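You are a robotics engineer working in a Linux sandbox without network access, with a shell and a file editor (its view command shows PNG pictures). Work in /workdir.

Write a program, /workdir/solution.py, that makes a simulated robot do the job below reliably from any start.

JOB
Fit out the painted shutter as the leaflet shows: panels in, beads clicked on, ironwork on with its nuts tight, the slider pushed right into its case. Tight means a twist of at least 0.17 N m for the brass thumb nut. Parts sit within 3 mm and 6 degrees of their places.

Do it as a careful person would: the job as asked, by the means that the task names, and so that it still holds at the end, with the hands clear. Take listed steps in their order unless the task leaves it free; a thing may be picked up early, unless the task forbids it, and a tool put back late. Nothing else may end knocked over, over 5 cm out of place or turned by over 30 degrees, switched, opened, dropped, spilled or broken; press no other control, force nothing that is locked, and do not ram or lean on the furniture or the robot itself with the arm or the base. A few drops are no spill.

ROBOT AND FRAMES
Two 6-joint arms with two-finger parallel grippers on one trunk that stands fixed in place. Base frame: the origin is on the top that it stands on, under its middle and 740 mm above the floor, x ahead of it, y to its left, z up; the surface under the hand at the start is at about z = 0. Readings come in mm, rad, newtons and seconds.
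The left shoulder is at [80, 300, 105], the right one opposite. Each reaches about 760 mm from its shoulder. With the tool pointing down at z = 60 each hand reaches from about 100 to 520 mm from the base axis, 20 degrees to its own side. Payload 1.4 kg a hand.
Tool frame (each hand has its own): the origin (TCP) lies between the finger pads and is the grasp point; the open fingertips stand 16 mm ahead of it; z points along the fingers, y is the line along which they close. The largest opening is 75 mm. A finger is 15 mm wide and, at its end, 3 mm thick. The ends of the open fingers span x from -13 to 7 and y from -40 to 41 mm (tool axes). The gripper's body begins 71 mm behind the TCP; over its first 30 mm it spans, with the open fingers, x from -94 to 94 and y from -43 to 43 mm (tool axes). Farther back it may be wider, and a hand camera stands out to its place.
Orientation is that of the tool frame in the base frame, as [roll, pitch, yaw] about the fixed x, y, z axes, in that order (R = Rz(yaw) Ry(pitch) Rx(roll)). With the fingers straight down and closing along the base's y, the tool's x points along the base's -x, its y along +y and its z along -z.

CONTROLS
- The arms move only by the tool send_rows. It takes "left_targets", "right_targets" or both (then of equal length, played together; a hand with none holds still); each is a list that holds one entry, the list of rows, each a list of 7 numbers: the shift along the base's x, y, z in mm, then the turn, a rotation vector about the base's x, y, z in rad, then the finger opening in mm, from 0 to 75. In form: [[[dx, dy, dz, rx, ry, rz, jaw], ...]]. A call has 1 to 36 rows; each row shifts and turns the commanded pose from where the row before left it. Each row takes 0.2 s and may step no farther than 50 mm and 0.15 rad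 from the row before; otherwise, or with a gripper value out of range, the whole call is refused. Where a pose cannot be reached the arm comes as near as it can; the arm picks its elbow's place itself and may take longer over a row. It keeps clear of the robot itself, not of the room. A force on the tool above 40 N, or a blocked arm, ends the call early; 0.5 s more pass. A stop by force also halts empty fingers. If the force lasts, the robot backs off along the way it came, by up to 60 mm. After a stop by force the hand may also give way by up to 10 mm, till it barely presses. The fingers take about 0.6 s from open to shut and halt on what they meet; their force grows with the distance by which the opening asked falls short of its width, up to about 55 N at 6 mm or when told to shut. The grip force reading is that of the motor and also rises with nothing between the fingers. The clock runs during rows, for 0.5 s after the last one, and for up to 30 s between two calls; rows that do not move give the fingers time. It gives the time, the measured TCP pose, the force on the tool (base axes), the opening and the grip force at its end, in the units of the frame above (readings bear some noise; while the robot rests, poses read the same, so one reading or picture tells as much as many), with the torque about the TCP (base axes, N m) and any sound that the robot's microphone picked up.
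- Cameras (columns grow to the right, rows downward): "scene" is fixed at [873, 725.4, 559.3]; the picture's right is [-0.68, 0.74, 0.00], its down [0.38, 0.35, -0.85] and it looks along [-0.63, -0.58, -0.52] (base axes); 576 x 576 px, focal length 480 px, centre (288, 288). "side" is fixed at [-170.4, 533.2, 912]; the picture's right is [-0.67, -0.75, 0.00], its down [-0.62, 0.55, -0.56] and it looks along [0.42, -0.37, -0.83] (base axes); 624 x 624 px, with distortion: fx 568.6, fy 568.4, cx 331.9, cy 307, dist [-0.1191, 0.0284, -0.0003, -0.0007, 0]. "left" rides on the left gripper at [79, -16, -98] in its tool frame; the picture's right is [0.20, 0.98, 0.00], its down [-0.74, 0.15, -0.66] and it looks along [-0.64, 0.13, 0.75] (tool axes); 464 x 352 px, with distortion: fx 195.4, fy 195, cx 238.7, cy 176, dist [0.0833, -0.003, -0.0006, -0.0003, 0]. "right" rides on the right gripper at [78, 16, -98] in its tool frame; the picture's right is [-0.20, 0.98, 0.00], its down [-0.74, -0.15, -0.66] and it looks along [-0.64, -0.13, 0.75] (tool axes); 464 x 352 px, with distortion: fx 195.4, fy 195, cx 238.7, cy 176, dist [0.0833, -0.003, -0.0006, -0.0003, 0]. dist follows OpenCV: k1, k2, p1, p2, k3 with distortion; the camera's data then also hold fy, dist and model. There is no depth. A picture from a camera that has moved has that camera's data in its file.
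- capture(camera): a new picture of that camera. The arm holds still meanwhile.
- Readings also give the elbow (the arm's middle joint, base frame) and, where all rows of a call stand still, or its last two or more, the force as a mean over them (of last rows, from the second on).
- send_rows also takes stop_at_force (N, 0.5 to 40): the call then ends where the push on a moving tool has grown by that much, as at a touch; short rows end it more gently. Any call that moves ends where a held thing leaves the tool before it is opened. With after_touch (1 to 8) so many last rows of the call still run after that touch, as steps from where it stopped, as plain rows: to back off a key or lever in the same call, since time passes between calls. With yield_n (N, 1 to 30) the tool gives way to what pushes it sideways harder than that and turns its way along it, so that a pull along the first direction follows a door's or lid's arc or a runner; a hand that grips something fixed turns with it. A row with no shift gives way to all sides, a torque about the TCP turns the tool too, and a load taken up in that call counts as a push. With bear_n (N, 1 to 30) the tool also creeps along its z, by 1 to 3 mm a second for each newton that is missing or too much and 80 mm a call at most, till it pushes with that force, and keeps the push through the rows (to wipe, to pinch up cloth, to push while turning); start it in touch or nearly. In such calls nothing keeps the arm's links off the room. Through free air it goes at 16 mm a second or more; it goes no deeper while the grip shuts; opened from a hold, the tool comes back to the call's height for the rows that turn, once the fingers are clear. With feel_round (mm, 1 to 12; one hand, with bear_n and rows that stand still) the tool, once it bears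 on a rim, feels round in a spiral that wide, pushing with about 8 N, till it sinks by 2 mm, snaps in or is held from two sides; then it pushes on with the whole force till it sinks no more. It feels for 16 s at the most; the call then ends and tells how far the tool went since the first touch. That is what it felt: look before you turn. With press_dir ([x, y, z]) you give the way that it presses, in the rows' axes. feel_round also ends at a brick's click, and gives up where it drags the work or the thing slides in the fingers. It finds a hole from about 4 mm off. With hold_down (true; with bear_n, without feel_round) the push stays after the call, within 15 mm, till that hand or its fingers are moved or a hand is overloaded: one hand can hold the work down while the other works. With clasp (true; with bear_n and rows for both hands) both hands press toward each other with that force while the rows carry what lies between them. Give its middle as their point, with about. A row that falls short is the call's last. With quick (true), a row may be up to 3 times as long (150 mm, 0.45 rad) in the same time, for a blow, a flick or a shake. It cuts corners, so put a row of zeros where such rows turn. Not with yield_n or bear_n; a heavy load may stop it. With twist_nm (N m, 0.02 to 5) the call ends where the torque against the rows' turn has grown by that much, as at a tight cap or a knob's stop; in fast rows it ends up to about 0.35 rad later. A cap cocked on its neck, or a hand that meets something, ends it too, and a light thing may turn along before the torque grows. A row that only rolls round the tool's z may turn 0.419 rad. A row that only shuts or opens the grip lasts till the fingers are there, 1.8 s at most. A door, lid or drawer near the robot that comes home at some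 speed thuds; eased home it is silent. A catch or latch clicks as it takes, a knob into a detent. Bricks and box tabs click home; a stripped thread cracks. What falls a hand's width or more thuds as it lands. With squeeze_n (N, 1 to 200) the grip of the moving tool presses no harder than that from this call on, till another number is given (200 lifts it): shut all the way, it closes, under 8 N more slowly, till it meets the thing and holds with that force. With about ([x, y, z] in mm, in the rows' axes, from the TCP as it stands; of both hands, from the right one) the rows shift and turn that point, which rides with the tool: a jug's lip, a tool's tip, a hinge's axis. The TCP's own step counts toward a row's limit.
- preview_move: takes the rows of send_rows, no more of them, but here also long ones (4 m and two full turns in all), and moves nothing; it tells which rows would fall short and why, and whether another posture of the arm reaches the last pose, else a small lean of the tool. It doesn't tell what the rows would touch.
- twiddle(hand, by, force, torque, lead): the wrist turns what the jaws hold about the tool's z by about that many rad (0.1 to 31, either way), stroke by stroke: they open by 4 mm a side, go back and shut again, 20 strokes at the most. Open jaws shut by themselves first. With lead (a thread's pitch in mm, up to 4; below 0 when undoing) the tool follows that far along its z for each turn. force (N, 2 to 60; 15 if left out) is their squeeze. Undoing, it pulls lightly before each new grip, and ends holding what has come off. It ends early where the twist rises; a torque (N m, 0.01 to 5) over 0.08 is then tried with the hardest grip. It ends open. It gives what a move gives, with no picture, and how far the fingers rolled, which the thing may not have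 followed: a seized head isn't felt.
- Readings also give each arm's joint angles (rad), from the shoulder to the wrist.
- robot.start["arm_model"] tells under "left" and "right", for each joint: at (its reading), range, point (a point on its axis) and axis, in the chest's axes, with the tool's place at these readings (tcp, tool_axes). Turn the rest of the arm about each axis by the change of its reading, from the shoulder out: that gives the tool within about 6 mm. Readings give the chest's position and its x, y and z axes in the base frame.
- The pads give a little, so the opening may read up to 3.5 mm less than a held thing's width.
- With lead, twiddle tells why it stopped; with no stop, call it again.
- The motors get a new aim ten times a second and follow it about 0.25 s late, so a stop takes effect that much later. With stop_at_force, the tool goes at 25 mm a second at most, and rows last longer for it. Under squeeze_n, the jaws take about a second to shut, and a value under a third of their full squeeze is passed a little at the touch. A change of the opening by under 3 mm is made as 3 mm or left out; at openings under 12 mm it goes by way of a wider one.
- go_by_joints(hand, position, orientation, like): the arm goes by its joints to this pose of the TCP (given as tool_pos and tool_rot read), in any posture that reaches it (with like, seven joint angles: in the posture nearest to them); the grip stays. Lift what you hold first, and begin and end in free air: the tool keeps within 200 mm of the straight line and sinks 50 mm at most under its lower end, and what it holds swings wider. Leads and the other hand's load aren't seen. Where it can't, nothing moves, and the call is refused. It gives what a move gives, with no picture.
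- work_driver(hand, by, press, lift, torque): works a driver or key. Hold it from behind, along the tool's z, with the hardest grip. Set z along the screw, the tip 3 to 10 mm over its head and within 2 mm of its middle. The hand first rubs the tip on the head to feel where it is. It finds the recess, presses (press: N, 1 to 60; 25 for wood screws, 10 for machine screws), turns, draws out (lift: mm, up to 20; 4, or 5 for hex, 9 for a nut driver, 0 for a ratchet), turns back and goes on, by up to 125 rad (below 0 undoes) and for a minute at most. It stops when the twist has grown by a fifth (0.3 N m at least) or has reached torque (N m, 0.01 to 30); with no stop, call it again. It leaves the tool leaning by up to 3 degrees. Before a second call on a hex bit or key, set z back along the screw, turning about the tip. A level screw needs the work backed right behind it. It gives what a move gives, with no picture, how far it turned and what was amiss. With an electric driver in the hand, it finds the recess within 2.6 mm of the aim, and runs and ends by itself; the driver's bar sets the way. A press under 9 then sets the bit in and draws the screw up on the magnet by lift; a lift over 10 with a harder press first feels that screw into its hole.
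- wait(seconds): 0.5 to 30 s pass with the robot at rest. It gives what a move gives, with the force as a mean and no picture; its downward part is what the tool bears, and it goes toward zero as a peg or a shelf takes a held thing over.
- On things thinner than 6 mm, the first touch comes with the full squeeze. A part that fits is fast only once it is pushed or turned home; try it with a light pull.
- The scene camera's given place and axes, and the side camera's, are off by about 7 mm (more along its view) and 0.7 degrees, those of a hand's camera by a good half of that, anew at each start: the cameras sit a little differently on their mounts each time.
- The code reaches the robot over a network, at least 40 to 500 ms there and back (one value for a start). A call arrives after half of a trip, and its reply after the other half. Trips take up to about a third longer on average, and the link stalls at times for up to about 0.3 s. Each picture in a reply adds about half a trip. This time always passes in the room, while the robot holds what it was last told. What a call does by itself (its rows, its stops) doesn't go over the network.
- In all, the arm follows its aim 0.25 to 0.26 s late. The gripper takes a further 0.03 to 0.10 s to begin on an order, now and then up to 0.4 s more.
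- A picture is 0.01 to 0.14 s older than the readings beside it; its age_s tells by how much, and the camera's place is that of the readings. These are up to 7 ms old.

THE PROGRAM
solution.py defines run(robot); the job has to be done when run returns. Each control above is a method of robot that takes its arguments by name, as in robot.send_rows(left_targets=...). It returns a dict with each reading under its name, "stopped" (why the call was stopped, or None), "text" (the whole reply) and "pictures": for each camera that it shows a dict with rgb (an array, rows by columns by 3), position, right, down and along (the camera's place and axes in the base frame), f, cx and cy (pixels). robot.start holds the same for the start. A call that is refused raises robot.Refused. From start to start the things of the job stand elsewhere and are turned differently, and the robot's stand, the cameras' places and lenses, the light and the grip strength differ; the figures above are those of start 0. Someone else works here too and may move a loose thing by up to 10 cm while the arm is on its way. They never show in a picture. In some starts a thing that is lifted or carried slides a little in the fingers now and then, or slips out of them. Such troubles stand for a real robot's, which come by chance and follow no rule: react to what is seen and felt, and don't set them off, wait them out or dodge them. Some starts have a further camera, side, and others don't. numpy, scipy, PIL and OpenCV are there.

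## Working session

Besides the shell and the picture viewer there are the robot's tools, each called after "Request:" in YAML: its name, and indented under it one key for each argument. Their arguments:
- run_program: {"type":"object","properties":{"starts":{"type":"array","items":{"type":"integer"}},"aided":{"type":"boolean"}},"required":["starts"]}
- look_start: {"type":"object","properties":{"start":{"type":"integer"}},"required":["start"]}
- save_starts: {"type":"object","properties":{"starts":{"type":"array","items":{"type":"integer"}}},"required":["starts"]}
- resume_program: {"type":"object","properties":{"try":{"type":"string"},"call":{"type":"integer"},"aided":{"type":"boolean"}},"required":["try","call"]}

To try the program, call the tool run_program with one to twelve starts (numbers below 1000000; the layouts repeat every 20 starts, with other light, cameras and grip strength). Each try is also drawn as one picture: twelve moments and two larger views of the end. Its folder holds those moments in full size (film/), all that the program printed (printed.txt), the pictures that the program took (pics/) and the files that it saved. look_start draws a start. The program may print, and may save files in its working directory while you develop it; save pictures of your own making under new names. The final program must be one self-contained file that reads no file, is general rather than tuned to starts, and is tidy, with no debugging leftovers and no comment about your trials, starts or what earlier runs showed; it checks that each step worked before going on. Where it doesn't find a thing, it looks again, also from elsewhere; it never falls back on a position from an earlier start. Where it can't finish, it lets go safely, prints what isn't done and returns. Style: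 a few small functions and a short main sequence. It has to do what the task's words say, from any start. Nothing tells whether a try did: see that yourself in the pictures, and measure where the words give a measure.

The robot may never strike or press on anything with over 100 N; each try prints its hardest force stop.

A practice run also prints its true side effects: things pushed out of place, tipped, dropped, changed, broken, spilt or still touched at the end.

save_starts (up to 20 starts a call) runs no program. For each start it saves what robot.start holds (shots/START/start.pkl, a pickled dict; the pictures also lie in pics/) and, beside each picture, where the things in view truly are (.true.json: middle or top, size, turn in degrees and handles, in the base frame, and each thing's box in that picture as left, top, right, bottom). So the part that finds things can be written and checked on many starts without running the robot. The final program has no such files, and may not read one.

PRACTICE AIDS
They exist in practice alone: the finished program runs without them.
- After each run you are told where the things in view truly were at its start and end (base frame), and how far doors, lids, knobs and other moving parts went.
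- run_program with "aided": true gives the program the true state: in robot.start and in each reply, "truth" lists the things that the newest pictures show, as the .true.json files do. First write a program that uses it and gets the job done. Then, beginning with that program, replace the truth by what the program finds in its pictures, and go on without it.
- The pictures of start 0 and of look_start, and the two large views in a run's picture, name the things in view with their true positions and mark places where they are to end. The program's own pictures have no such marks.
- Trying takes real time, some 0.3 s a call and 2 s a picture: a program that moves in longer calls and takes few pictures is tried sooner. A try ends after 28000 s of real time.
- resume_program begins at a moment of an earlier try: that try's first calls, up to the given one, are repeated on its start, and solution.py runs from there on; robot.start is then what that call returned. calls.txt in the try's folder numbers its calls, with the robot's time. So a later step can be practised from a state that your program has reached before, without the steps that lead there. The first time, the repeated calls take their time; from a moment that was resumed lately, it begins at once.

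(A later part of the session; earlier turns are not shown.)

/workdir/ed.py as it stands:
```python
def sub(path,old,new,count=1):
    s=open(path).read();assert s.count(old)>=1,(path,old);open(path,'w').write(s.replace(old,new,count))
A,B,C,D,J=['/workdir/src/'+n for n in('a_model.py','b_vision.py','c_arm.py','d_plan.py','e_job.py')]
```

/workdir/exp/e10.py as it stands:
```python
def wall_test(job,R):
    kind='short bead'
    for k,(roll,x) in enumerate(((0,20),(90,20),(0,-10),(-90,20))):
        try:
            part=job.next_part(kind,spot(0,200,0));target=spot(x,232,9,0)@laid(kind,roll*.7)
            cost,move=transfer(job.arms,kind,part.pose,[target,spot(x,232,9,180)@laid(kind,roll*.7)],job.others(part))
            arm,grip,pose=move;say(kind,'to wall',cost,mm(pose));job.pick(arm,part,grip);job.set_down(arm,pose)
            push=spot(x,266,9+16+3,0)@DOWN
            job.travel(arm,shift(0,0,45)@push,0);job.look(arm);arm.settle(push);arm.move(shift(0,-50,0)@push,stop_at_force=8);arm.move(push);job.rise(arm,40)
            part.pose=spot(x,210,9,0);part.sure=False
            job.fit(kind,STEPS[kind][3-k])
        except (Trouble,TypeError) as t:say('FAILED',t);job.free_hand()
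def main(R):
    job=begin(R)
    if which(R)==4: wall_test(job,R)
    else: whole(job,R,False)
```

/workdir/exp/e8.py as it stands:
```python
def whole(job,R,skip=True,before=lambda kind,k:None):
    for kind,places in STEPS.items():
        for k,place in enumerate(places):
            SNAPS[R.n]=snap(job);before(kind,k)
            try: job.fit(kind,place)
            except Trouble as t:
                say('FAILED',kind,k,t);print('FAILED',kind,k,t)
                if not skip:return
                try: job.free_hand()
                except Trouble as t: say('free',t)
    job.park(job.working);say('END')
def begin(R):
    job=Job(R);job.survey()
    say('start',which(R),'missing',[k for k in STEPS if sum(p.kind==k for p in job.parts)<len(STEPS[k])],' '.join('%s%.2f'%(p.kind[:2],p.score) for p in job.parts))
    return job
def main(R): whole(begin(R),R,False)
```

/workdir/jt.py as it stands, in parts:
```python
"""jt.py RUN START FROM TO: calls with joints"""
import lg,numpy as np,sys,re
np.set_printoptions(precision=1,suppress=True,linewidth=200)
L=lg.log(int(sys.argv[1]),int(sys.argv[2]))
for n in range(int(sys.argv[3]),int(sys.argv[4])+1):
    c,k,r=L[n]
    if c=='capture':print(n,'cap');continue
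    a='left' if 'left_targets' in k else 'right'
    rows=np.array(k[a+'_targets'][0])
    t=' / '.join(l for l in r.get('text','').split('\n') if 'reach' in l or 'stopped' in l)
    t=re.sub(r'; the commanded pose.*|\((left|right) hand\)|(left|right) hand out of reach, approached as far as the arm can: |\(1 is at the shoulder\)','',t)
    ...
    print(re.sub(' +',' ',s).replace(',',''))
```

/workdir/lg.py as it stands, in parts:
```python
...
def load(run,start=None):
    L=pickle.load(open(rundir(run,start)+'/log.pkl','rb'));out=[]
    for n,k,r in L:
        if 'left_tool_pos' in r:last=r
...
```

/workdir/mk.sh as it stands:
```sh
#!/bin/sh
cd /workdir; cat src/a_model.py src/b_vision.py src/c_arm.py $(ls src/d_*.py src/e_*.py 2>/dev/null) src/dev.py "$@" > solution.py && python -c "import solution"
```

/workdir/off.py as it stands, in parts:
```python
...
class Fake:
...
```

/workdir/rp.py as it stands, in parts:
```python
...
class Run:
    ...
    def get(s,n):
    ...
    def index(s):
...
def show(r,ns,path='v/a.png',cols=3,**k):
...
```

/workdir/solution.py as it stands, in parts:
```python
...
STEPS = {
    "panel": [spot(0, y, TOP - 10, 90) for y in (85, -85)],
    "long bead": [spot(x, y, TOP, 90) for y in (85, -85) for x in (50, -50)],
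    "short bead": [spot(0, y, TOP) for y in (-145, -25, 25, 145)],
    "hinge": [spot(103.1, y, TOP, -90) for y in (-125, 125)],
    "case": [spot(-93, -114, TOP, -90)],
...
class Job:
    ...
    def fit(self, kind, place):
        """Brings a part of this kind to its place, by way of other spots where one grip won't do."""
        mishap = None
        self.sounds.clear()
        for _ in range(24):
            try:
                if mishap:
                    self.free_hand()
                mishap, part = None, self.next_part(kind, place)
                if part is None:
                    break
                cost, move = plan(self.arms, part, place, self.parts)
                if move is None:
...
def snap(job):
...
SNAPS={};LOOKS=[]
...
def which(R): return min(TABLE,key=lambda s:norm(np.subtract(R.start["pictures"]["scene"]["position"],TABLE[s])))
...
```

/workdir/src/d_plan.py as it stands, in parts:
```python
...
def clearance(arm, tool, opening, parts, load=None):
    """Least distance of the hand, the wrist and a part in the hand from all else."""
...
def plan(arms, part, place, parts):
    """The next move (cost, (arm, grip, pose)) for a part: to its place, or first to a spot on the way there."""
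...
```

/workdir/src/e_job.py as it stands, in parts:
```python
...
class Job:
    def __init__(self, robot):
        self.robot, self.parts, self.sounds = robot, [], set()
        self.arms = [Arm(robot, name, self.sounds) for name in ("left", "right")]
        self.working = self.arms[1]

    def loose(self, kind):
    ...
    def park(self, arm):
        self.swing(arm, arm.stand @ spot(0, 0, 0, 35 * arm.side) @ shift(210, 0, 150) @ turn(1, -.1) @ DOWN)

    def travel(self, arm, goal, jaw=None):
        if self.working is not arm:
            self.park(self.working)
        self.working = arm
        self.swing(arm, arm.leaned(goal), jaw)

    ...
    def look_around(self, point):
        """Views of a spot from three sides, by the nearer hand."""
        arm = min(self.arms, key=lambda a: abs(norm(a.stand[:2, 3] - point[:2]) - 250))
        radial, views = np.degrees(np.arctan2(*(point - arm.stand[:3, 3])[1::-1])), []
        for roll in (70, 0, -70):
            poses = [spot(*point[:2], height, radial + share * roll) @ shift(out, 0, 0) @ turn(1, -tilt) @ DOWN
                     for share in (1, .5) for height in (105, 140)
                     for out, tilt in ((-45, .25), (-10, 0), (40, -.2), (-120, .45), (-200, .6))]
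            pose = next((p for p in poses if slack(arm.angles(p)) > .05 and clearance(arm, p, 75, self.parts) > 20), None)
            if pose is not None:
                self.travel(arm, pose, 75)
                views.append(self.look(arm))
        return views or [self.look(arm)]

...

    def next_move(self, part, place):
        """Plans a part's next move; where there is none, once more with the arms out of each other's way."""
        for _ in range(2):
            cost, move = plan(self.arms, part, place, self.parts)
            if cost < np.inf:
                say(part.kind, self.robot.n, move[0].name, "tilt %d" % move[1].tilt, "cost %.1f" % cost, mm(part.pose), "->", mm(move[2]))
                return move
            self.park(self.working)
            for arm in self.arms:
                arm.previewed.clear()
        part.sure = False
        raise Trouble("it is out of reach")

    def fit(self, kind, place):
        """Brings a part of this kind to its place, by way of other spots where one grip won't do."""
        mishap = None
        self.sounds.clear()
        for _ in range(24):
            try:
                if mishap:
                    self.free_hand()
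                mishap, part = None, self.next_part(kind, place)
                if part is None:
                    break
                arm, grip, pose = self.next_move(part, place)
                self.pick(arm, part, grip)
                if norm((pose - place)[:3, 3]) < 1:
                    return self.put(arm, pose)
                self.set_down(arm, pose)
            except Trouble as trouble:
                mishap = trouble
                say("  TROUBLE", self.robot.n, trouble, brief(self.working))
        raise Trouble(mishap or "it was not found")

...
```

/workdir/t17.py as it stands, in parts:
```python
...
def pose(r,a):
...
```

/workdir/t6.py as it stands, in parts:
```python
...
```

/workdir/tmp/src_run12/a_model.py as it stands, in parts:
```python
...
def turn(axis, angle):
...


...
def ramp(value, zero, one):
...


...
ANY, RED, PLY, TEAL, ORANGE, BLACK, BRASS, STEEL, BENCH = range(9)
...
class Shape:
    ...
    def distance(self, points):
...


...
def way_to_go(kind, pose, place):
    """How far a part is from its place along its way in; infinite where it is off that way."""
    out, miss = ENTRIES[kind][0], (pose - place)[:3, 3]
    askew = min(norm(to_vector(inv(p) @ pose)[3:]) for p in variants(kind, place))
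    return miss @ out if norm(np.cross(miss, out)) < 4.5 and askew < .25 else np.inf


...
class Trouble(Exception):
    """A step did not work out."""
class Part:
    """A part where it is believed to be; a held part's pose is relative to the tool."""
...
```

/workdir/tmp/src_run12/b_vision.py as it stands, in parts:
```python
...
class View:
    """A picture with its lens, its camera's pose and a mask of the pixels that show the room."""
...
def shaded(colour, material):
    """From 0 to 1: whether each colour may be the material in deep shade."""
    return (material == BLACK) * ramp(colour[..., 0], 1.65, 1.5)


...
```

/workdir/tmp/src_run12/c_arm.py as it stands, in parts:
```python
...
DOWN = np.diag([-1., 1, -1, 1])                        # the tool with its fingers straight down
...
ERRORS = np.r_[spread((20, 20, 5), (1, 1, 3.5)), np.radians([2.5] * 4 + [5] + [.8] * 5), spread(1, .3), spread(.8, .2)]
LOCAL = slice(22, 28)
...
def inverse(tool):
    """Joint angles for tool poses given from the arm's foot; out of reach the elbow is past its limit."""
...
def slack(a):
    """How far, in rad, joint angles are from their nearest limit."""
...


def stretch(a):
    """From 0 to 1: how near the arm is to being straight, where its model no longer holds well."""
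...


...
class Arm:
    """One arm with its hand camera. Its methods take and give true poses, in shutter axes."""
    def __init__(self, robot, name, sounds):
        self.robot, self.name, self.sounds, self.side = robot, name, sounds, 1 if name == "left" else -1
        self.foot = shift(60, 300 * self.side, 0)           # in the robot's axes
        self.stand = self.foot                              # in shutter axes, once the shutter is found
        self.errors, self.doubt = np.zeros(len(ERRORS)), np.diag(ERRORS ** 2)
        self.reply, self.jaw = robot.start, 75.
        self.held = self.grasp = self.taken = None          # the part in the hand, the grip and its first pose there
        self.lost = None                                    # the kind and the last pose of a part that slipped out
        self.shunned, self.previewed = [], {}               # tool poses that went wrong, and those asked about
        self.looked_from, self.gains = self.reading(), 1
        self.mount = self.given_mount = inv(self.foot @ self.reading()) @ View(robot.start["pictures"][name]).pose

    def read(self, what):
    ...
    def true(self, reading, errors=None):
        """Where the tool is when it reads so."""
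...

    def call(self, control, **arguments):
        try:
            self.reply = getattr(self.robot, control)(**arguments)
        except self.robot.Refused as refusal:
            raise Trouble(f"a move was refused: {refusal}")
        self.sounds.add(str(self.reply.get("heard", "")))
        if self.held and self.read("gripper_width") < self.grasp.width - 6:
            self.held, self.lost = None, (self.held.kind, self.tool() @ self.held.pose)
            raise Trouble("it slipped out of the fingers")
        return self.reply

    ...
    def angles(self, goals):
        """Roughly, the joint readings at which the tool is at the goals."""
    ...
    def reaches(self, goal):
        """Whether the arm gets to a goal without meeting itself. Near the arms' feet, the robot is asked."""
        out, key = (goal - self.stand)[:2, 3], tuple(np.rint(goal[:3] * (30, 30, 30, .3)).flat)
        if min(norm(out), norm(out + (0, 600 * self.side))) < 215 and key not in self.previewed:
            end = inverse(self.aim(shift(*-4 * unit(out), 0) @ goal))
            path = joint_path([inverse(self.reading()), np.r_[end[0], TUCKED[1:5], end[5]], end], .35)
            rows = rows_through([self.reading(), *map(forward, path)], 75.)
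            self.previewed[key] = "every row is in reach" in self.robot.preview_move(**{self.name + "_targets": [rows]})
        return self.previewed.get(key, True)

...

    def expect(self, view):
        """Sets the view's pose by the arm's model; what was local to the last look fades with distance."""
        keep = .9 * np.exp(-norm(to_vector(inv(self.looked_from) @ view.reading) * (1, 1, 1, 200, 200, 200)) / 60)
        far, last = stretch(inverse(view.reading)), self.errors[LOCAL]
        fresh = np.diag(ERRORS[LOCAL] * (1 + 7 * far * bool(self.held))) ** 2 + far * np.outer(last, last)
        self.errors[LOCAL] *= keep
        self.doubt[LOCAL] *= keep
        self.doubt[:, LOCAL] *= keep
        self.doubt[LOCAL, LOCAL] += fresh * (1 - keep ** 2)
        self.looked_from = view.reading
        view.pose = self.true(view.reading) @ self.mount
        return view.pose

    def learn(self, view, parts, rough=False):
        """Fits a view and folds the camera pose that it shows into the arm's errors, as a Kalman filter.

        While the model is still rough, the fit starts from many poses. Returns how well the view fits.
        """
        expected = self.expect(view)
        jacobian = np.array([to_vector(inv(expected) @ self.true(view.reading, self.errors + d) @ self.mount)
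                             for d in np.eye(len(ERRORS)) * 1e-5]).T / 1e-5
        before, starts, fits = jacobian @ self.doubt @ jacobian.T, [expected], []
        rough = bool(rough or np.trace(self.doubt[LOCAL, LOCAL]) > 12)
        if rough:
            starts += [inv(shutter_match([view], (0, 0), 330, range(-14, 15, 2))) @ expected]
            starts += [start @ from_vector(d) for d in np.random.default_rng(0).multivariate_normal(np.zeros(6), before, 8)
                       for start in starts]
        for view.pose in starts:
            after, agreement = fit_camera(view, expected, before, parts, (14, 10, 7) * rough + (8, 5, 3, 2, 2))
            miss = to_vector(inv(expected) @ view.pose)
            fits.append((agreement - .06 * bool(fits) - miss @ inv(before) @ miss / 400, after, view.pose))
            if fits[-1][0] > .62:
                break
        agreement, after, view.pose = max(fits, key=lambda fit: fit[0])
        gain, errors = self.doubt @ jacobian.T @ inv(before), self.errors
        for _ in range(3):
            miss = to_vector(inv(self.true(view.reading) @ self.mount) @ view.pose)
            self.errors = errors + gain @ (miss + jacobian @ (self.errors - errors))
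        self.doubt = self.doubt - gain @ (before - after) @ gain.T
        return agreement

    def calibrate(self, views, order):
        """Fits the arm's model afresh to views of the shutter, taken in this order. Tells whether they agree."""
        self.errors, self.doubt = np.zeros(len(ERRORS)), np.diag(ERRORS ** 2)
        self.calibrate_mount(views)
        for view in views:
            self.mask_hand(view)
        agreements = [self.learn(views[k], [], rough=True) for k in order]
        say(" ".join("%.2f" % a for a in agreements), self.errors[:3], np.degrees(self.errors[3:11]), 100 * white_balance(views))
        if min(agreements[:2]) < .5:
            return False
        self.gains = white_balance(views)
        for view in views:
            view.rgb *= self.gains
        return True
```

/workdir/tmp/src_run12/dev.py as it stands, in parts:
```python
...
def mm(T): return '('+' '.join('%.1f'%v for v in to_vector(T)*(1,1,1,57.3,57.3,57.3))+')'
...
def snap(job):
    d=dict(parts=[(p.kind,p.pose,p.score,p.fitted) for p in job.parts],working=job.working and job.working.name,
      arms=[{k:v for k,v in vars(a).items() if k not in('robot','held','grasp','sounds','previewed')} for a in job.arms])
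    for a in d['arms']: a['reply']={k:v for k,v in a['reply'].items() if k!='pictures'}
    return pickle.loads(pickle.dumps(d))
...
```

View /workdir/v/a.png

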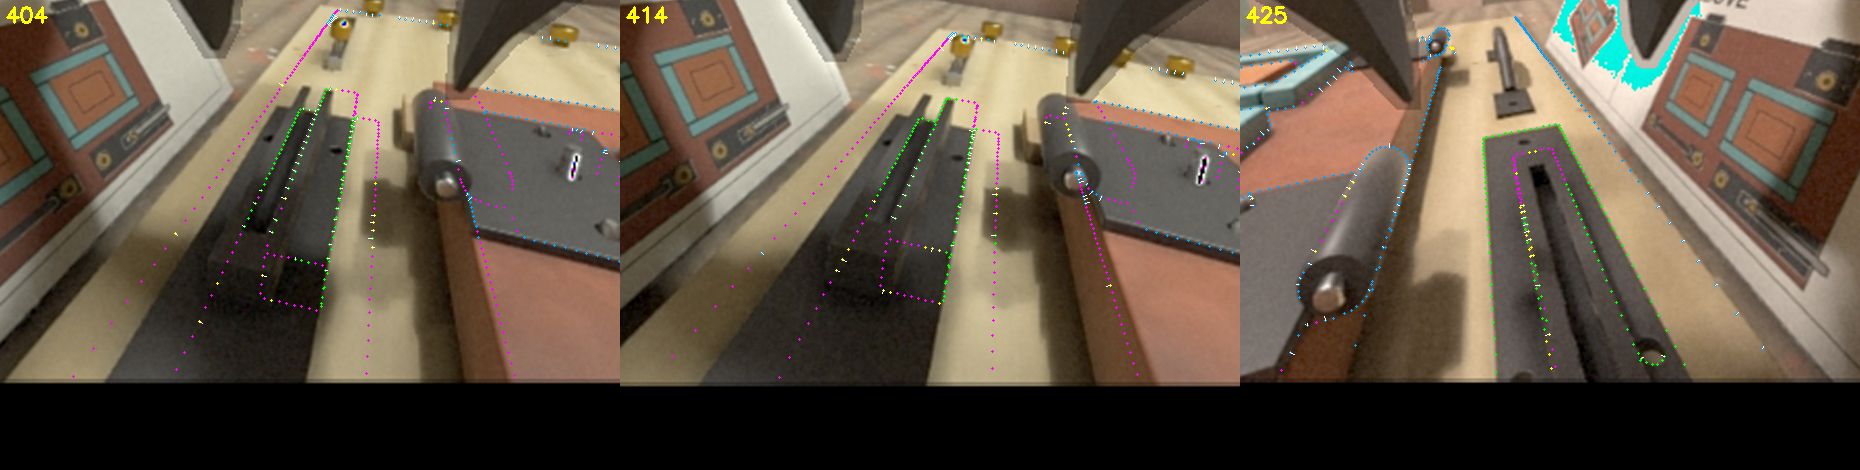

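```bash
cd /workdir && cat > t47.py <<'E'
from rp import *
import glob
r=Run(12,38)
print(' '.join('%d%s:%.2f'%(n,k['arm'][0],k['agreement']) for n,k in r.K.items() if 340<n<520))
al=[]
for d in sorted(glob.glob('runs/01[012]_start*')):
    K=pickle.load(open(d+'/looks.pkl','rb'));a=np.array([k['agreement'] for k in K]);al+=list(a)
    print(d[5:],len(a),'%.2f'%np.median(a),[(a<t).sum().item() for t in(.3,.4,.5)],end=' ; ')
show(r,[404,402],cols=2,size=(800,610))
E
python t47.py; echo; python jt.py 12 38 397 414 | cut -c1-200
```

```text
342l:0.71 344l:0.65 354l:0.72 357l:0.77 359l:0.76 370l:0.78 372l:0.48 374l:0.73 387l:0.67 389l:0.67 391l:0.64 402l:0.75 404l:0.34 407l:0.71 409l:0.13 411l:0.77 414l:0.29 417l:0.72 420l:0.20 422l:0.79 425r:0.72 427r:0.60 437r:0.72 439r:0.75 442r:0.74 455r:0.71 458l:0.42 460l:0.58 470l:0.78 472l:0.74 475l:0.75 485l:0.80 488r:0.76 490r:0.73 497r:0.72 506l:0.76 508l:0.62
010_start0 333 0.72 [0, 4, 33] ; 010_start1 175 0.74 [1, 3, 4] ; 010_start10 180 0.77 [0, 0, 2] ; 010_start11 235 0.34 [105, 123, 123] ; 010_start15 183 0.77 [0, 0, 1] ; 010_start16 176 0.76 [0, 1, 4] ; 010_start17 289 0.73 [4, 17, 32] ; 010_start18 290 0.76 [10, 20, 39] ; 010_start19 323 0.78 [0, 0, 2] ; 010_start2 158 0.74 [1, 1, 3] ; 010_start3 160 0.76 [0, 0, 5] ; 010_start5 148 0.76 [0, 4, 7] ; 011_start12 238 0.75 [0, 1, 7] ; 011_start13 261 0.77 [0, 1, 1] ; 011_start6 298 0.77 [1, 1, 2] ; 011_start9 285 0.75 [0, 0, 1] ; 012_start14 176 0.74 [0, 0, 2] ; 012_start37 172 0.74 [1, 1, 6] ; 012_start38 224 0.69 [3, 13, 52] ; 012_start4 147 0.78 [0, 1, 1] ; 
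397 l 6 [0. 0. 0. 0. 0. 0.] {'bear': 1} [460.6 231.1 67.7] [0.258 0.442 1.506 1.061 1.527 -1.342] F [-1.1 0.7 -1.9] 14.9 
398 l 1 [0. 0. 0. 0. 0. 0.] [460.8 231.2 68.1] [0.26 0.443 1.504 1.061 1.534 -1.335] F [-0.7 0.6 -0.1] 26.8 
399 l 2 [-0.3 1.4 20.1 0. -0. 0. ] [459.9 233.7 86. ] [0.255 0.435 1.445 1.133 1.534 -1.337] F [ 0.4 0.6 -1.2] 26.8 
400 l 2 [-0.1 0.1 30.1 -0. -0. 0. ] [460.5 233.5 117.2] [0.255 0.433 1.325 1.251 1.534 -1.337] F [ 1.3 -1.4 -0.2] 26.8 
401 l 1 [0. 0. 0. 0. 0. 0.] [460.1 233.5 116.8] [0.255 0.433 1.326 1.253 1.534 -1.337] F [ 0.2 -0.6 -0.2] 74.5 
402 cap
403 l 7 [ 50.5 -229.6 -17.8 -33. 0.2 -4.5] [509.3 5. 100.9] [0.492 0.799 0.86 1.058 1.063 -1.026] F [-3.1 1.5 -0.8] 74.5 
404 cap
405 l 2 [-0.2 0.3 30.1 -0. -0. 0. ] [511.5 4.1 130.4] [0.49 0.859 0.635 1.218 1.059 -1.03] F [-1.8 0.4 -1. ] 74.5 
406 l 16 [-125.4 -17.6 -11.7 6.3 7.1 92.7] [384.3 -12.6 118.7] [0.82 0.424 1.361 0.941 1.897 0.787] F [ 0.1 -0.9 -0.4] 74.5 
407 cap
408 l 7 [ 87.8 32.3 -1.1 7.5 7.6 -34.9] [472.4 17.4 119.2] [0.607 0.789 0.752 1.216 1.597 0.019] F [-2.3 0.7 -1.4] 74.5 
409 cap
410 l 7 [ -2.3 96.8 -2.9 -3.4 -8. -35.8] [469.5 116.9 113.3] [0.38 0.421 1.384 0.925 1.279 -0.775] F [ 1.4 -1.2 0.6] 74.5 
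411 cap
412 l 4 [ 40.8 -111.5 -15.6 -13.3 -3. -23.9] [511.7 2.6 102.6] [0.464 0.77 0.937 0.976 0.965 -1.03] F [-2.1 0.6 -1. ] 74.5 
413 l 2 [-1.4 2.8 -4.9 0.3 0.7 0.3] [509.1 6.6 95.6] [0.459 0.77 0.956 0.979 0.963 -1.031] F [ 0.5 -0.4 0.3] 74.5 
414 cap
```

View /workdir/v/a.png

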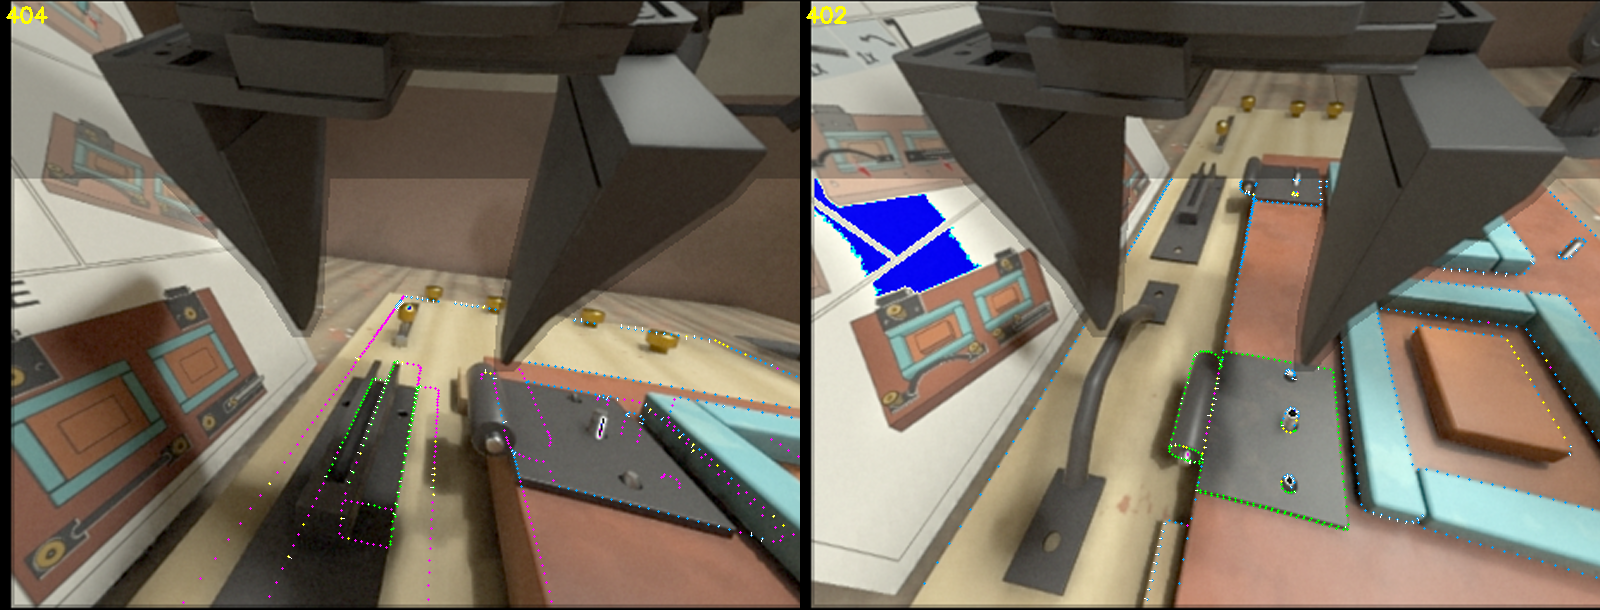

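```bash
cd /workdir && python - <<'E'
from ed import *
sub(C,'** 2 + far * np.outer(last, last)','** 2 + np.outer(last, last)')
sub(C,'''        view.pose = self.true(view.reading) @ self.mount
        return view.pose

    def learn(self, view, parts, rough=False):
        """Fits a view and folds the camera pose that it shows into the arm's errors, as a Kalman filter.

        While the model is still rough, the fit starts from many poses. Returns how well the view fits.
        """
        expected = self.expect(view)
''','''
    def absorb(self, view, parts, rough):
        """Fits a view and folds the camera pose that it shows into the arm's errors, as a Kalman filter.

        While the model is still rough, the fit starts from many poses. Returns how well the view fits.
        """
        expected = view.pose = self.true(view.reading) @ self.mount
''')
sub(C,'''    def expect(self, view):
        """Sets the view's pose by the arm's model; what was local to the last look fades with distance."""''','''    def fade(self, view):
        """Forgets what was local to the last look, the more the farther this one is from it."""''')
sub(C,'''    def calibrate(self, views, order):''','''    def learn(self, view, parts, rough=False):
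        """Refines the arm's model by a view; one that fits badly is tried again, trusting the model less."""
        self.fade(view)
        errors, doubt, outcomes = self.errors, self.doubt, []
        for mistrust in (0, 10):
            self.errors, self.doubt = errors, doubt.copy()
            self.doubt[LOCAL, LOCAL] += np.diag(mistrust * ERRORS[LOCAL]) ** 2
            agreement = self.absorb(view, parts, rough) - .008 * mistrust
            outcomes.append((agreement, self.errors, self.doubt, view.pose))
            if rough or agreement > .55:
                break
        agreement, self.errors, self.doubt, view.pose = max(outcomes, key=lambda outcome: outcome[0])
        if len(outcomes) > 1:
            say("  mistrust %.2f %.2f" % (outcomes[0][0], outcomes[1][0]), self.errors[LOCAL][:3])
        return agreement

    def calibrate(self, views, order):''')
E
grep -n "expect(" src/*.py; cat replay.py | head -30
cat > t48.py <<'E'
"""replay looks of a run from its first snapshot with the present learn"""
from rp import *
def say(*a,**k):pass
import off;off.say=say
run,st=int(sys.argv[1]),int(sys.argv[2]);r=Run(run,st)
S=pickle.load(open(r.d+'/snaps.pkl','rb'));n0=max([n for n in S if n<=int(sys.argv[3])] or [min(S)]);R=Fake(pickle.load(open('shots/0/start.pkl','rb')));arms={}
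for v in S[n0]['arms']:
    a=arms[v['name']]=Arm(R,v['name'],set());vars(a).update(v)
old=[];new=[]
for n,k in r.K.items():
    if n<=n0 or n>int(sys.argv[4]):continue
    v,parts,p,m=r.get(n);a=arms[k['arm']];v.reading=inv(a.foot)@View(r.L[n][2]['pictures'][k['arm']]).pose@inv(a.given_mount)
    a.held=p if k['held'] else None
    if a.held:parts=parts+[Part(p.kind,a.true(v.reading)@p.pose)]
    ag=a.learn(v,parts);old.append(k['agreement']);new.append(ag)
    if abs(ag-k['agreement'])>.12 or norm(a.errors[LOCAL][:3])>4:
        print(n,k['arm'][0],'H' if a.held else ' ','%.2f>%.2f'%(k['agreement'],ag),(inverse(v.reading)*100).round().astype(int),a.errors[LOCAL]*(1,1,1,57,57,57),flush=True)
print('mean',np.mean(old).round(3),np.mean(new).round(3),(np.array(old)<.5).sum(),(np.array(new)<.5).sum())
E
time python t48.py 12 38 0 800 | head -50
```

```text
"""replay.py RUN START: runs the try's own program on its recorded replies, to get say.txt and looks.pkl"""
import sys,os,lg,pickle,numpy as np
run,st=int(sys.argv[1]),int(sys.argv[2]);d=lg.rundir(run,st);L=lg.log(run,st)
src=open(d+'/solution.py').read()
src=src.replace("LOG.append((n,k,r)); ","").replace("pickle.dump(LOG,open('log.pkl','wb'));","").replace("def say(*a,end='\\n'): OUT.append(' '.join(map(str,a))+end)","FO=open('say.txt','w')\ndef say(*a,end='\\n'): print(*a,end=end,file=FO,flush=True)").replace("open('say.txt','w').write(''.join(OUT));","")
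os.chdir(d);g={};exec(compile(src,'sol','exec'),g)
def full(r): return {**r,'pictures':{c:r['pictures'][c] for c in r['pictures']}}
class Robot:
    class Refused(Exception):pass
    start=full(L[0][2]);n=0
    def __getattr__(s,name):
        def f(**k):
            s.n+=1
            if s.n>=len(L) or s.n>int(sys.argv[3]): raise RuntimeError('end of the record')
            n,kk,r=L[s.n]
            if n!=name or any(np.shape(k[a])!=np.shape(kk.get(a)) or (a.endswith('targets') and not np.allclose(k[a],kk[a],atol=.3)) for a in k): raise RuntimeError('diverged at %d'%s.n)
            return full(r)
        return f
g['run'](Robot())
63 l   0.80>0.67 [-24  -8  40 -42   2 178] [-0.3 -0.6 -0.  -0.1  0.  -0.1]
65 l   0.68>0.51 [ 59  54 -35 -30   2 -89] [-0.8 -1.   0.2 -0.1 -0.  -0.1]
67 l   0.66>0.49 [ 59  55 -22 -42   2 -89] [-0.8 -0.8  0.2 -0.1 -0.  -0. ]
94 l   0.79>0.66 [-92  49 -31 -29   1 -68] [ 0.5  0.7  0.4 -0.1 -0.1 -0.1]
139 l   0.78>0.65 [ -46   20    8  -39    1 -114] [-0.   1.1 -0.5 -0.  -0.1 -0. ]
199 r   0.80>0.68 [ 75  64 -53 -33  28  84] [-0.  -0.7 -0.2 -0.1  0.1  0.1]
230 r   0.77>0.59 [100  59 -46 -17   8  62] [-0.5  0.4 -0.1  0.  -0.  -0. ]
256 l   0.82>0.62 [-85  70 -64 -17   0  82] [ 0.7  0.6  0.1  0.1 -0.2  0.1]
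282 l   0.81>0.65 [-63  34  -9 -34   0  60] [-0.   0.2  0.2  0.1 -0.4  0.1]
313 l   0.82>0.58 [-52  22   7 -39   1  48] [-0.3 -0.   0.4 -0.  -0.3 -0.1]
340 l   0.84>0.65 [-15   9  22 -40   2  12] [-0.3  0.7  0.5  0.  -0.2 -0.2]
372 l   0.48>0.70 [ 51  74 -65 -25  11 105] [ 4.   3.6  1.3 -0.6 -0.1  0.3]
404 l   0.34>0.65 [ -49   80  -71  -51  -51 -103] [ -6.6 -12.8   4.5   0.7  -0.1   0.8]
409 l   0.13>0.36 [-61  79 -82 -36   3   2] [10.8  2.7 11.9 -2.7 -1.1 -0.1]
414 l   0.29>0.63 [ -46   77  -61  -59  -61 -103] [ -5.1 -10.1   5.5   0.7   0.1   0.4]
420 l   0.20>0.68 [-61  82 -87 -31   2   1] [  8.3 -14.8  -1.8   0.5   0.3   1.2]
458 l   0.42>0.70 [ -9  64 -55 -20   1 163] [ 3.8  5.5  0.5 -0.3  0.   0.5]
460 l   0.58>0.59 [ -8  66 -44 -33   1 163] [ 3.6  4.3  0.6 -0.3 -0.1  0.6]
mean 0.715 0.716 6 2
real	1m24.114s
user	2m27.581s
sys	0m0.300s
```

```bash
cd /workdir && python - <<'E'
from ed import *
sub(B,'''    return (material == BLACK) * ramp(colour[..., 0], 1.65, 1.5)''','''    hue = ramp(colour[..., 2], -.35, -.55) if material == BRASS else material == BLACK
    return hue * ramp(colour[..., 0], 1.65, 1.5)''')
sub(A,'''norm(np.cross(miss, out)) < 4.5 and askew''','''norm(np.cross(miss, out)) < (9 if kind == "slider" else 4.5) and askew''')
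sub(C,'''        self.reply, self.jaw = robot.start, 75.
''','''        self.reply, self.jaw, self.parked, self.other = robot.start, 75., False, None
''')
sub(C,'''    def call(self, control, **arguments):
        try:''','''    def call(self, control, **arguments):
        self.parked = False
        try:''')
sub(C,'''        """Whether the arm gets to a goal without meeting itself. Near the arms' feet, the robot is asked."""''',
'''        """Whether the arm gets to a goal without meeting the robot; asked near the feet, with the other arm parked."""''')
sub(C,'''        if min(norm(out), norm(out + (0, 600 * self.side))) < 215 and key not in self.previewed:''',
'''        if self.other.parked and min(norm(out), norm((goal - self.other.stand)[:2, 3])) < 215 and key not in self.previewed:''')
sub(J,'''        self.working = self.arms[1]
''','''        self.arms[1].other, self.arms[0].other = self.arms
        self.working = self.arms[1]
''')
sub(J,'''turn(1, -.1) @ DOWN)
''','''turn(1, -.1) @ DOWN)
        arm.parked = True
''')
sub(J,'''        if self.working is not arm:
            self.park(self.working)
''','''        if not arm.other.parked:
            self.park(arm.other)
''')
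s=open(J).read()
a=s.index('    def next_move(');b=s.index('    def fit(')
s=s[:a]+'''    def next_move(self, part, place):
        """Plans a part's next move; where that is the other arm's, once more after making room for it."""
        cost, move = plan(self.arms, part, place, self.parts)
        if move and not move[0].other.parked:
            self.park(move[0].other)
            cost, move = plan(self.arms, part, place, self.parts)
        if move is None:
            part.sure = False
            raise Trouble("it is out of reach")
        say(part.kind, self.robot.n, move[0].name, "tilt %d" % move[1].tilt, "cost %.1f" % cost, mm(part.pose), "->", mm(move[2]))
        return move

'''+s[b:]
open(J,'w').write(s)
sub(J,'''            pose = next((p for p in poses if slack(arm.angles(p)) > .05 and clearance(arm, p, 75, self.parts) > 20), None)
''','''            poses = sorted((p for p in poses if slack(arm.angles(p)) > .05), key=lambda p: stretch(arm.angles(p)) > .2)
            pose = next((p for p in poses if clearance(arm, p, 75, self.parts) > 20), None)
''')
sub('/workdir/src/dev.py',"'sounds','previewed')","'sounds','previewed','other')")
E
grep -n "call(" src/*.py | head; tail -qn1 runs/012_start*/say.txt; sed -n 1,60p mock.py | cut -c1-220
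```

```text
src/c_arm.py:125:    def call(self, control, **arguments):
src/c_arm.py:147:            if self.call("send_rows", **{self.name + "_targets": [rows[first:first + 36]]}, **options)["stopped"]:
calls 1363 previews 1326 cpu 723 waited 4240 wall 5364 sim 2512.8 MB 161
calls 1119 previews 196 cpu 438 waited 3452 wall 4110 sim 2086.4 MB 160
calls 1622 previews 2400 cpu 1612 waited 4318 wall 6954 sim 4131.4 MB 164
calls 473 previews 251 cpu 396 waited 1069 wall 1635 sim 965.6 MB 160
"""dev only: kinematic stand-in for logic tests.  python mock.py START [slip_every]"""
import sys,pickle,copy,os,numpy as np,cv2
sys.path.insert(0,'/workdir')
import solution as S
from solution import *
from t6 import true_parts
from off import frame_truth
RGB=np.array([np.exp(c[0]/.45-(c[1]+c[2])/3)*np.exp([c[1],0,c[2]])-8 for c in COLOURS]);RGB[BENCH]=(110,95,78);RGB[STEEL]=(190,190,195);RGB[BLACK]=(40,40,40)
class Mock:
    class Refused(Exception):pass
    def __init__(s,st,slip=0):
        s.start=pickle.load(open(f'/workdir/shots/{st}/start.pkl','rb'));s.state={k:v for k,v in s.start.items() if k!='pictures'}
        s.W=shift(*frame_truth(st),0);s.arms={n:Arm(s,n,set()) for n in('left','right')};s.T={n:a.foot@a.reading() for n,a in s.arms.items()}
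        s.parts=[Part(k,spot(x,y,ground(np.array([[x,y,0.]]))[0],yaw+(90 if k=='short bead' else 0))) for k,x,y,yaw in true_parts(st)]
        s.parts+=[Part('nut',spot(x,-418,9)) for x in(-25,31,87,143)]
        for p in s.parts:
            if st in(2,19) and p.kind=='short bead' and p.pose[0,3]<-150:p.pose=resting(p.shape,spot(-170,140,0,90)@rolled(p.kind,90),[])[0]
        s.held={n:None for n in s.arms};s.w={n:75. for n in s.arms};s.t=0;s.slip=slip;s.picks=0;s.turned=0;s.rng=np.random.default_rng(st);s.doom=None
    def reply(s,**k):
        for n,T in s.T.items():
            s.state.update({n+'_tool_pos':T[:3,3].tolist(),n+'_tool_rot':Rotation.from_matrix(T[:3,:3]).as_euler('xyz').tolist(),n+'_gripper_width':s.w[n]})
        return {**s.state,'stopped':None,'text':'','time_s':s.t,**k}
    def drop(s,n,tumble=False):
        p=s.held[n][0];s.held[n]=None
        if min(norm((p.pose-q)[:3,3]) for q in STEPS[p.kind])<7 and p.pose[2,2]>.9:
            p.pose=min((v for q in STEPS[p.kind] for v in variants(p.kind,q)),key=lambda v:apart(v,p.pose));return
        roll=stance(p.kind,p.pose) if not tumble else s.rng.choice((0,*ROLLS.get(p.kind,())))
        print('   mock drop',p.kind,roll,p.middle()) if tumble or roll else 0
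        p.pose=resting(p.shape,spot(*p.middle()[:2],0,heading(p.pose)+tumble*s.rng.uniform(-40,40))@laid(p.kind,roll),[q for q in s.parts if q is not p])[-1]
    def send_rows(s,**k):
        n='left' if 'left_targets' in k else 'right';rows=k[n+'_targets'][0];out={};assert 1<=len(rows)<=36
        for r in rows:
            q=3 if k.get('quick') else 1
            if norm(r[:3])>50*q or norm(r[3:6])>.15*q:raise s.Refused('row too long')
            T=s.T[n].copy();T[:3,3]+=r[:3];T[:3,:3]=cv2.Rodrigues(np.array(r[3:6]))[0]@T[:3,:3];s.T[n]=T;s.t+=.2;tool=inv(s.W)@T
            if s.held[n]:
                p=s.held[n][0];q=min(STEPS[p.kind],key=lambda q:norm((q-p.pose)[:3,3]));d=(tool@s.held[n][1]-q)[:3,3];out_,_,last=ENTRIES[p.kind];last=last*(s.turned<1)
                if norm(d)<16 and d@out_<last:T[:3,3]+=out_*(last-d@out_);tool=inv(s.W)@T
            if slack(inverse(inv(s.arms[n].foot)@T))<-.01:print('   unreachable row',inverse(inv(s.arms[n].foot)@T).round(2))
            if r[6]==0 and not s.held[n]:
                s.w[n]=0
                for p in s.parts:
                    for g in GRIPS[p.kind]:
                        if norm((p.pose@g.pose-tool)[:3,3])<6 and abs((p.pose@g.pose)[:3,1]@tool[:3,1])>.95:s.held[n]=(p,inv(tool)@p.pose);s.w[n]=g.width-1
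                if 'squeeze_n' not in k:
                    s.picks+=1;s.turned=0;s.doom=int(s.rng.integers(3,14)) if s.slip and s.picks%s.slip==0 else None
            elif r[6]>0:
                s.w[n]=r[6]
                if s.held[n]:s.drop(n)
            if s.held[n]:
                s.held[n][0].pose=tool@s.held[n][1]
                if s.doom is not None:
                    s.doom-=1
                    if s.doom<0:s.drop(n,True);s.w[n]=0;s.doom=None;return s.reply(stopped='it left the tool')
                if 'twist_nm' in k:
                    s.turned-=r[5]
                    if s.turned>39:return s.reply(stopped='twist')
        s.state[n+'_moment']=[0,0,.3*(s.turned>39)]
        if k.get('bear_n',0)>17:out['heard']='snap'
        return s.reply(**out)
```

```bash
cd /workdir && cat > exp/e11.py <<'E'
WALL=4000
def main(R):
    job=begin(R)
    if which(R)==4: return wall_test(job,R)
    for kind in ('hinge','case','handle','nut'):
        for place in STEPS[kind]:
            SNAPS[R.n]=snap(job);job.fit(kind,place)
    say('END')
E
python - <<'E'
s=open('/workdir/exp/e10.py').read()
s=s.replace("    kind='short bead'\n","    kind='short bead'\n    _fit=job.fit\n",1) if False else s
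E
./mk.sh exp/e8.py exp/e10.py exp/e11.py && sed -i 's/for _ in range(24):/for _ in range(9):/' solution.py && timeout 560 python -u mock.py 18 > tmp/m18.txt 2>&1; tail -3 tmp/m18.txt | cut -c1-200; grep -v -E "track|confirm|hover|in\?|at grip" tmp/mock18/say.txt | cut -c1-170 | tail -32
```

```text
END
calls 474 previews 254 cpu 304 waited 34 wall 274 sim 492.99999999998056 MB 276
left over: [('panel', array([-97., 365.,   9.])), ('panel', array([ 50., 428.,   9.])), ('slider', array([ 185., -317.,    9.])), ('long bead', array([ -25., -305.,    9.]))] time 492.99999999998056 pgrep: tmp/mock18/say.txt: No such file or directory
```

```bash
cd /workdir && grep -v -E "track|confirm|hover|in\?|at grip|result|set down" tmp/m18.txt | cut -c1-150 | tail -32
```

```text
0.78 0.78 0.76 0.72 0.73 0.53 0.50 [-7.  -1.1 -0.4] [ 0.  -0.  -0.   0.1  0.2 -0.1  0.1  0.1] [96.4 95.7 95.8]
0.84 0.80 0.80 0.77 0.76 0.75 0.61 [-7.1 -1.  -0.4] [ 0.1 -0.3 -0.   0.2  0.3 -0.3 -0.  -0.1] [95.2 95.7 95.8]
start 18 missing [] ca0.84 lo0.88 lo0.88 lo0.88 lo0.86 sl0.84 ha0.74 pa0.79 sh0.85 hi0.82 pa0.76 hi0.81 sh0.83 sh0.83 sh0.81 nu0.84 nu0.84 nu0.84 nu0.
hinge 31 left tilt 30 cost 1.3 (154.9 286.6 9.1 0.1 -0.0 -90.0) -> (103.1 -125.0 36.7 0.0 0.0 -90.0)
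hinge 55 left tilt 0 cost 0.0 (179.1 384.8 9.0 -0.0 0.0 92.3) -> (103.1 125.0 36.7 0.0 0.0 -90.0)
case 79 left tilt 40 cost 2.9 (184.8 -104.0 9.0 -0.0 -0.1 -89.8) -> (-93.0 -114.0 36.7 0.0 0.0 -90.0)
handle 103 left tilt -5 cost 0.0 (184.6 104.8 9.0 -0.0 0.0 90.1) -> (-93.0 95.0 36.7 0.0 0.0 -90.0)
  TROUBLE 115 it has turned in the fingers F[-0.6 -0.8 -0.1] w9.0 
handle 124 left tilt 0 cost 0.0 (-185.0 0.0 0.0 0.0 0.0 -90.0) -> (-93.0 95.0 36.7 0.0 0.0 -90.0)
nut 149 right tilt 0 cost 4.3 (-63.8 -356.0 9.0 0.0 0.0 0.2) -> (0.0 -80.0 9.0 0.0 0.0 0.0)
nut 166 left tilt 10 cost 1.3 (0.0 -80.0 9.0 0.0 0.0 0.0) -> (88.3 125.0 39.7 0.0 0.0 40.0)
  stroke 33 0 [1][1][1][1][1][1][1][1][1][1]
  stop 10 -0.00 (-0.2 -0.0 -1.2 0.0 -0.0 -0.0) F[-0.6 -0.8 -0.1] w23.0  [0]0.30 0.30 0.30 strokes 10 True {''}
nut 218 right tilt 20 cost 2.2 (86.4 -418.0 9.0 0.0 0.0 0.1) -> (88.3 -125.0 39.7 0.0 0.0 0.0)
  stroke 27 4 [1][1][1][1][1][1][1][1][1][1][1][1][1]
  stop 13 -0.00 (-0.5 -0.0 -1.3 -0.0 -0.0 -0.0) F[-0.5  0.1 -1.5] w23.0  [0]0.28 0.28 0.28 strokes 13 True {''}
nut 275 right tilt 0 cost 6.6 (-25.8 -417.7 9.0 -0.0 0.0 -0.6) -> (0.0 -80.0 9.0 0.0 0.0 0.0)
nut 292 left tilt 10 cost 3.4 (-0.0 -80.0 9.0 0.0 0.0 -0.0) -> (-93.0 175.0 39.7 0.0 0.0 0.0)
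  stroke 17 5 [1][1][1][1][1][1][1][1][1][1][1][1][1][1][1][1][1][1][1][1][1]
  stop 21 -0.00 (-0.2 -0.0 -1.0 0.0 0.0 -0.0) F[-0.6 -0.8 -0.1] w23.0  [0]0.30 0.30 0.30 strokes 21 True {''}
nut 366 right tilt 20 cost 2.4 (30.7 -418.1 9.0 0.0 -0.0 -0.2) -> (-93.0 15.0 39.7 0.0 0.0 20.0)
  stroke 25 5 [2][2][2][2][2][2][2][2][2][2][2][2][2]
  stop 13 -0.00 (-0.6 -0.0 -1.8 0.0 -0.0 -0.0) F[-0.5  0.1 -1.5] w23.0  [0]0.28 0.28 0.28 strokes 13 True {''}
nut 423 right tilt 10 cost 1.4 (142.4 -418.6 9.0 0.0 0.0 -0.0) -> (-93.0 -45.0 39.7 0.0 0.0 60.0)
  stroke 33 3 [2][0][0][0][0][0][0][1][1][1]
  stop 10 -0.00 (-0.1 -0.0 -0.7 -0.0 -0.0 0.0) F[-0.5  0.1 -1.5] w23.0  [0]0.30 0.30 0.30 strokes 10 True {''}
END
calls 474 previews 254 cpu 304 waited 34 wall 274 sim 492.99999999998056 MB 276
left over: [('panel', array([-97., 365.,   9.])), ('panel', array([ 50., 428.,   9.])), ('slider', array([ 185., -317.,    9.])), ('long bead', array(
```

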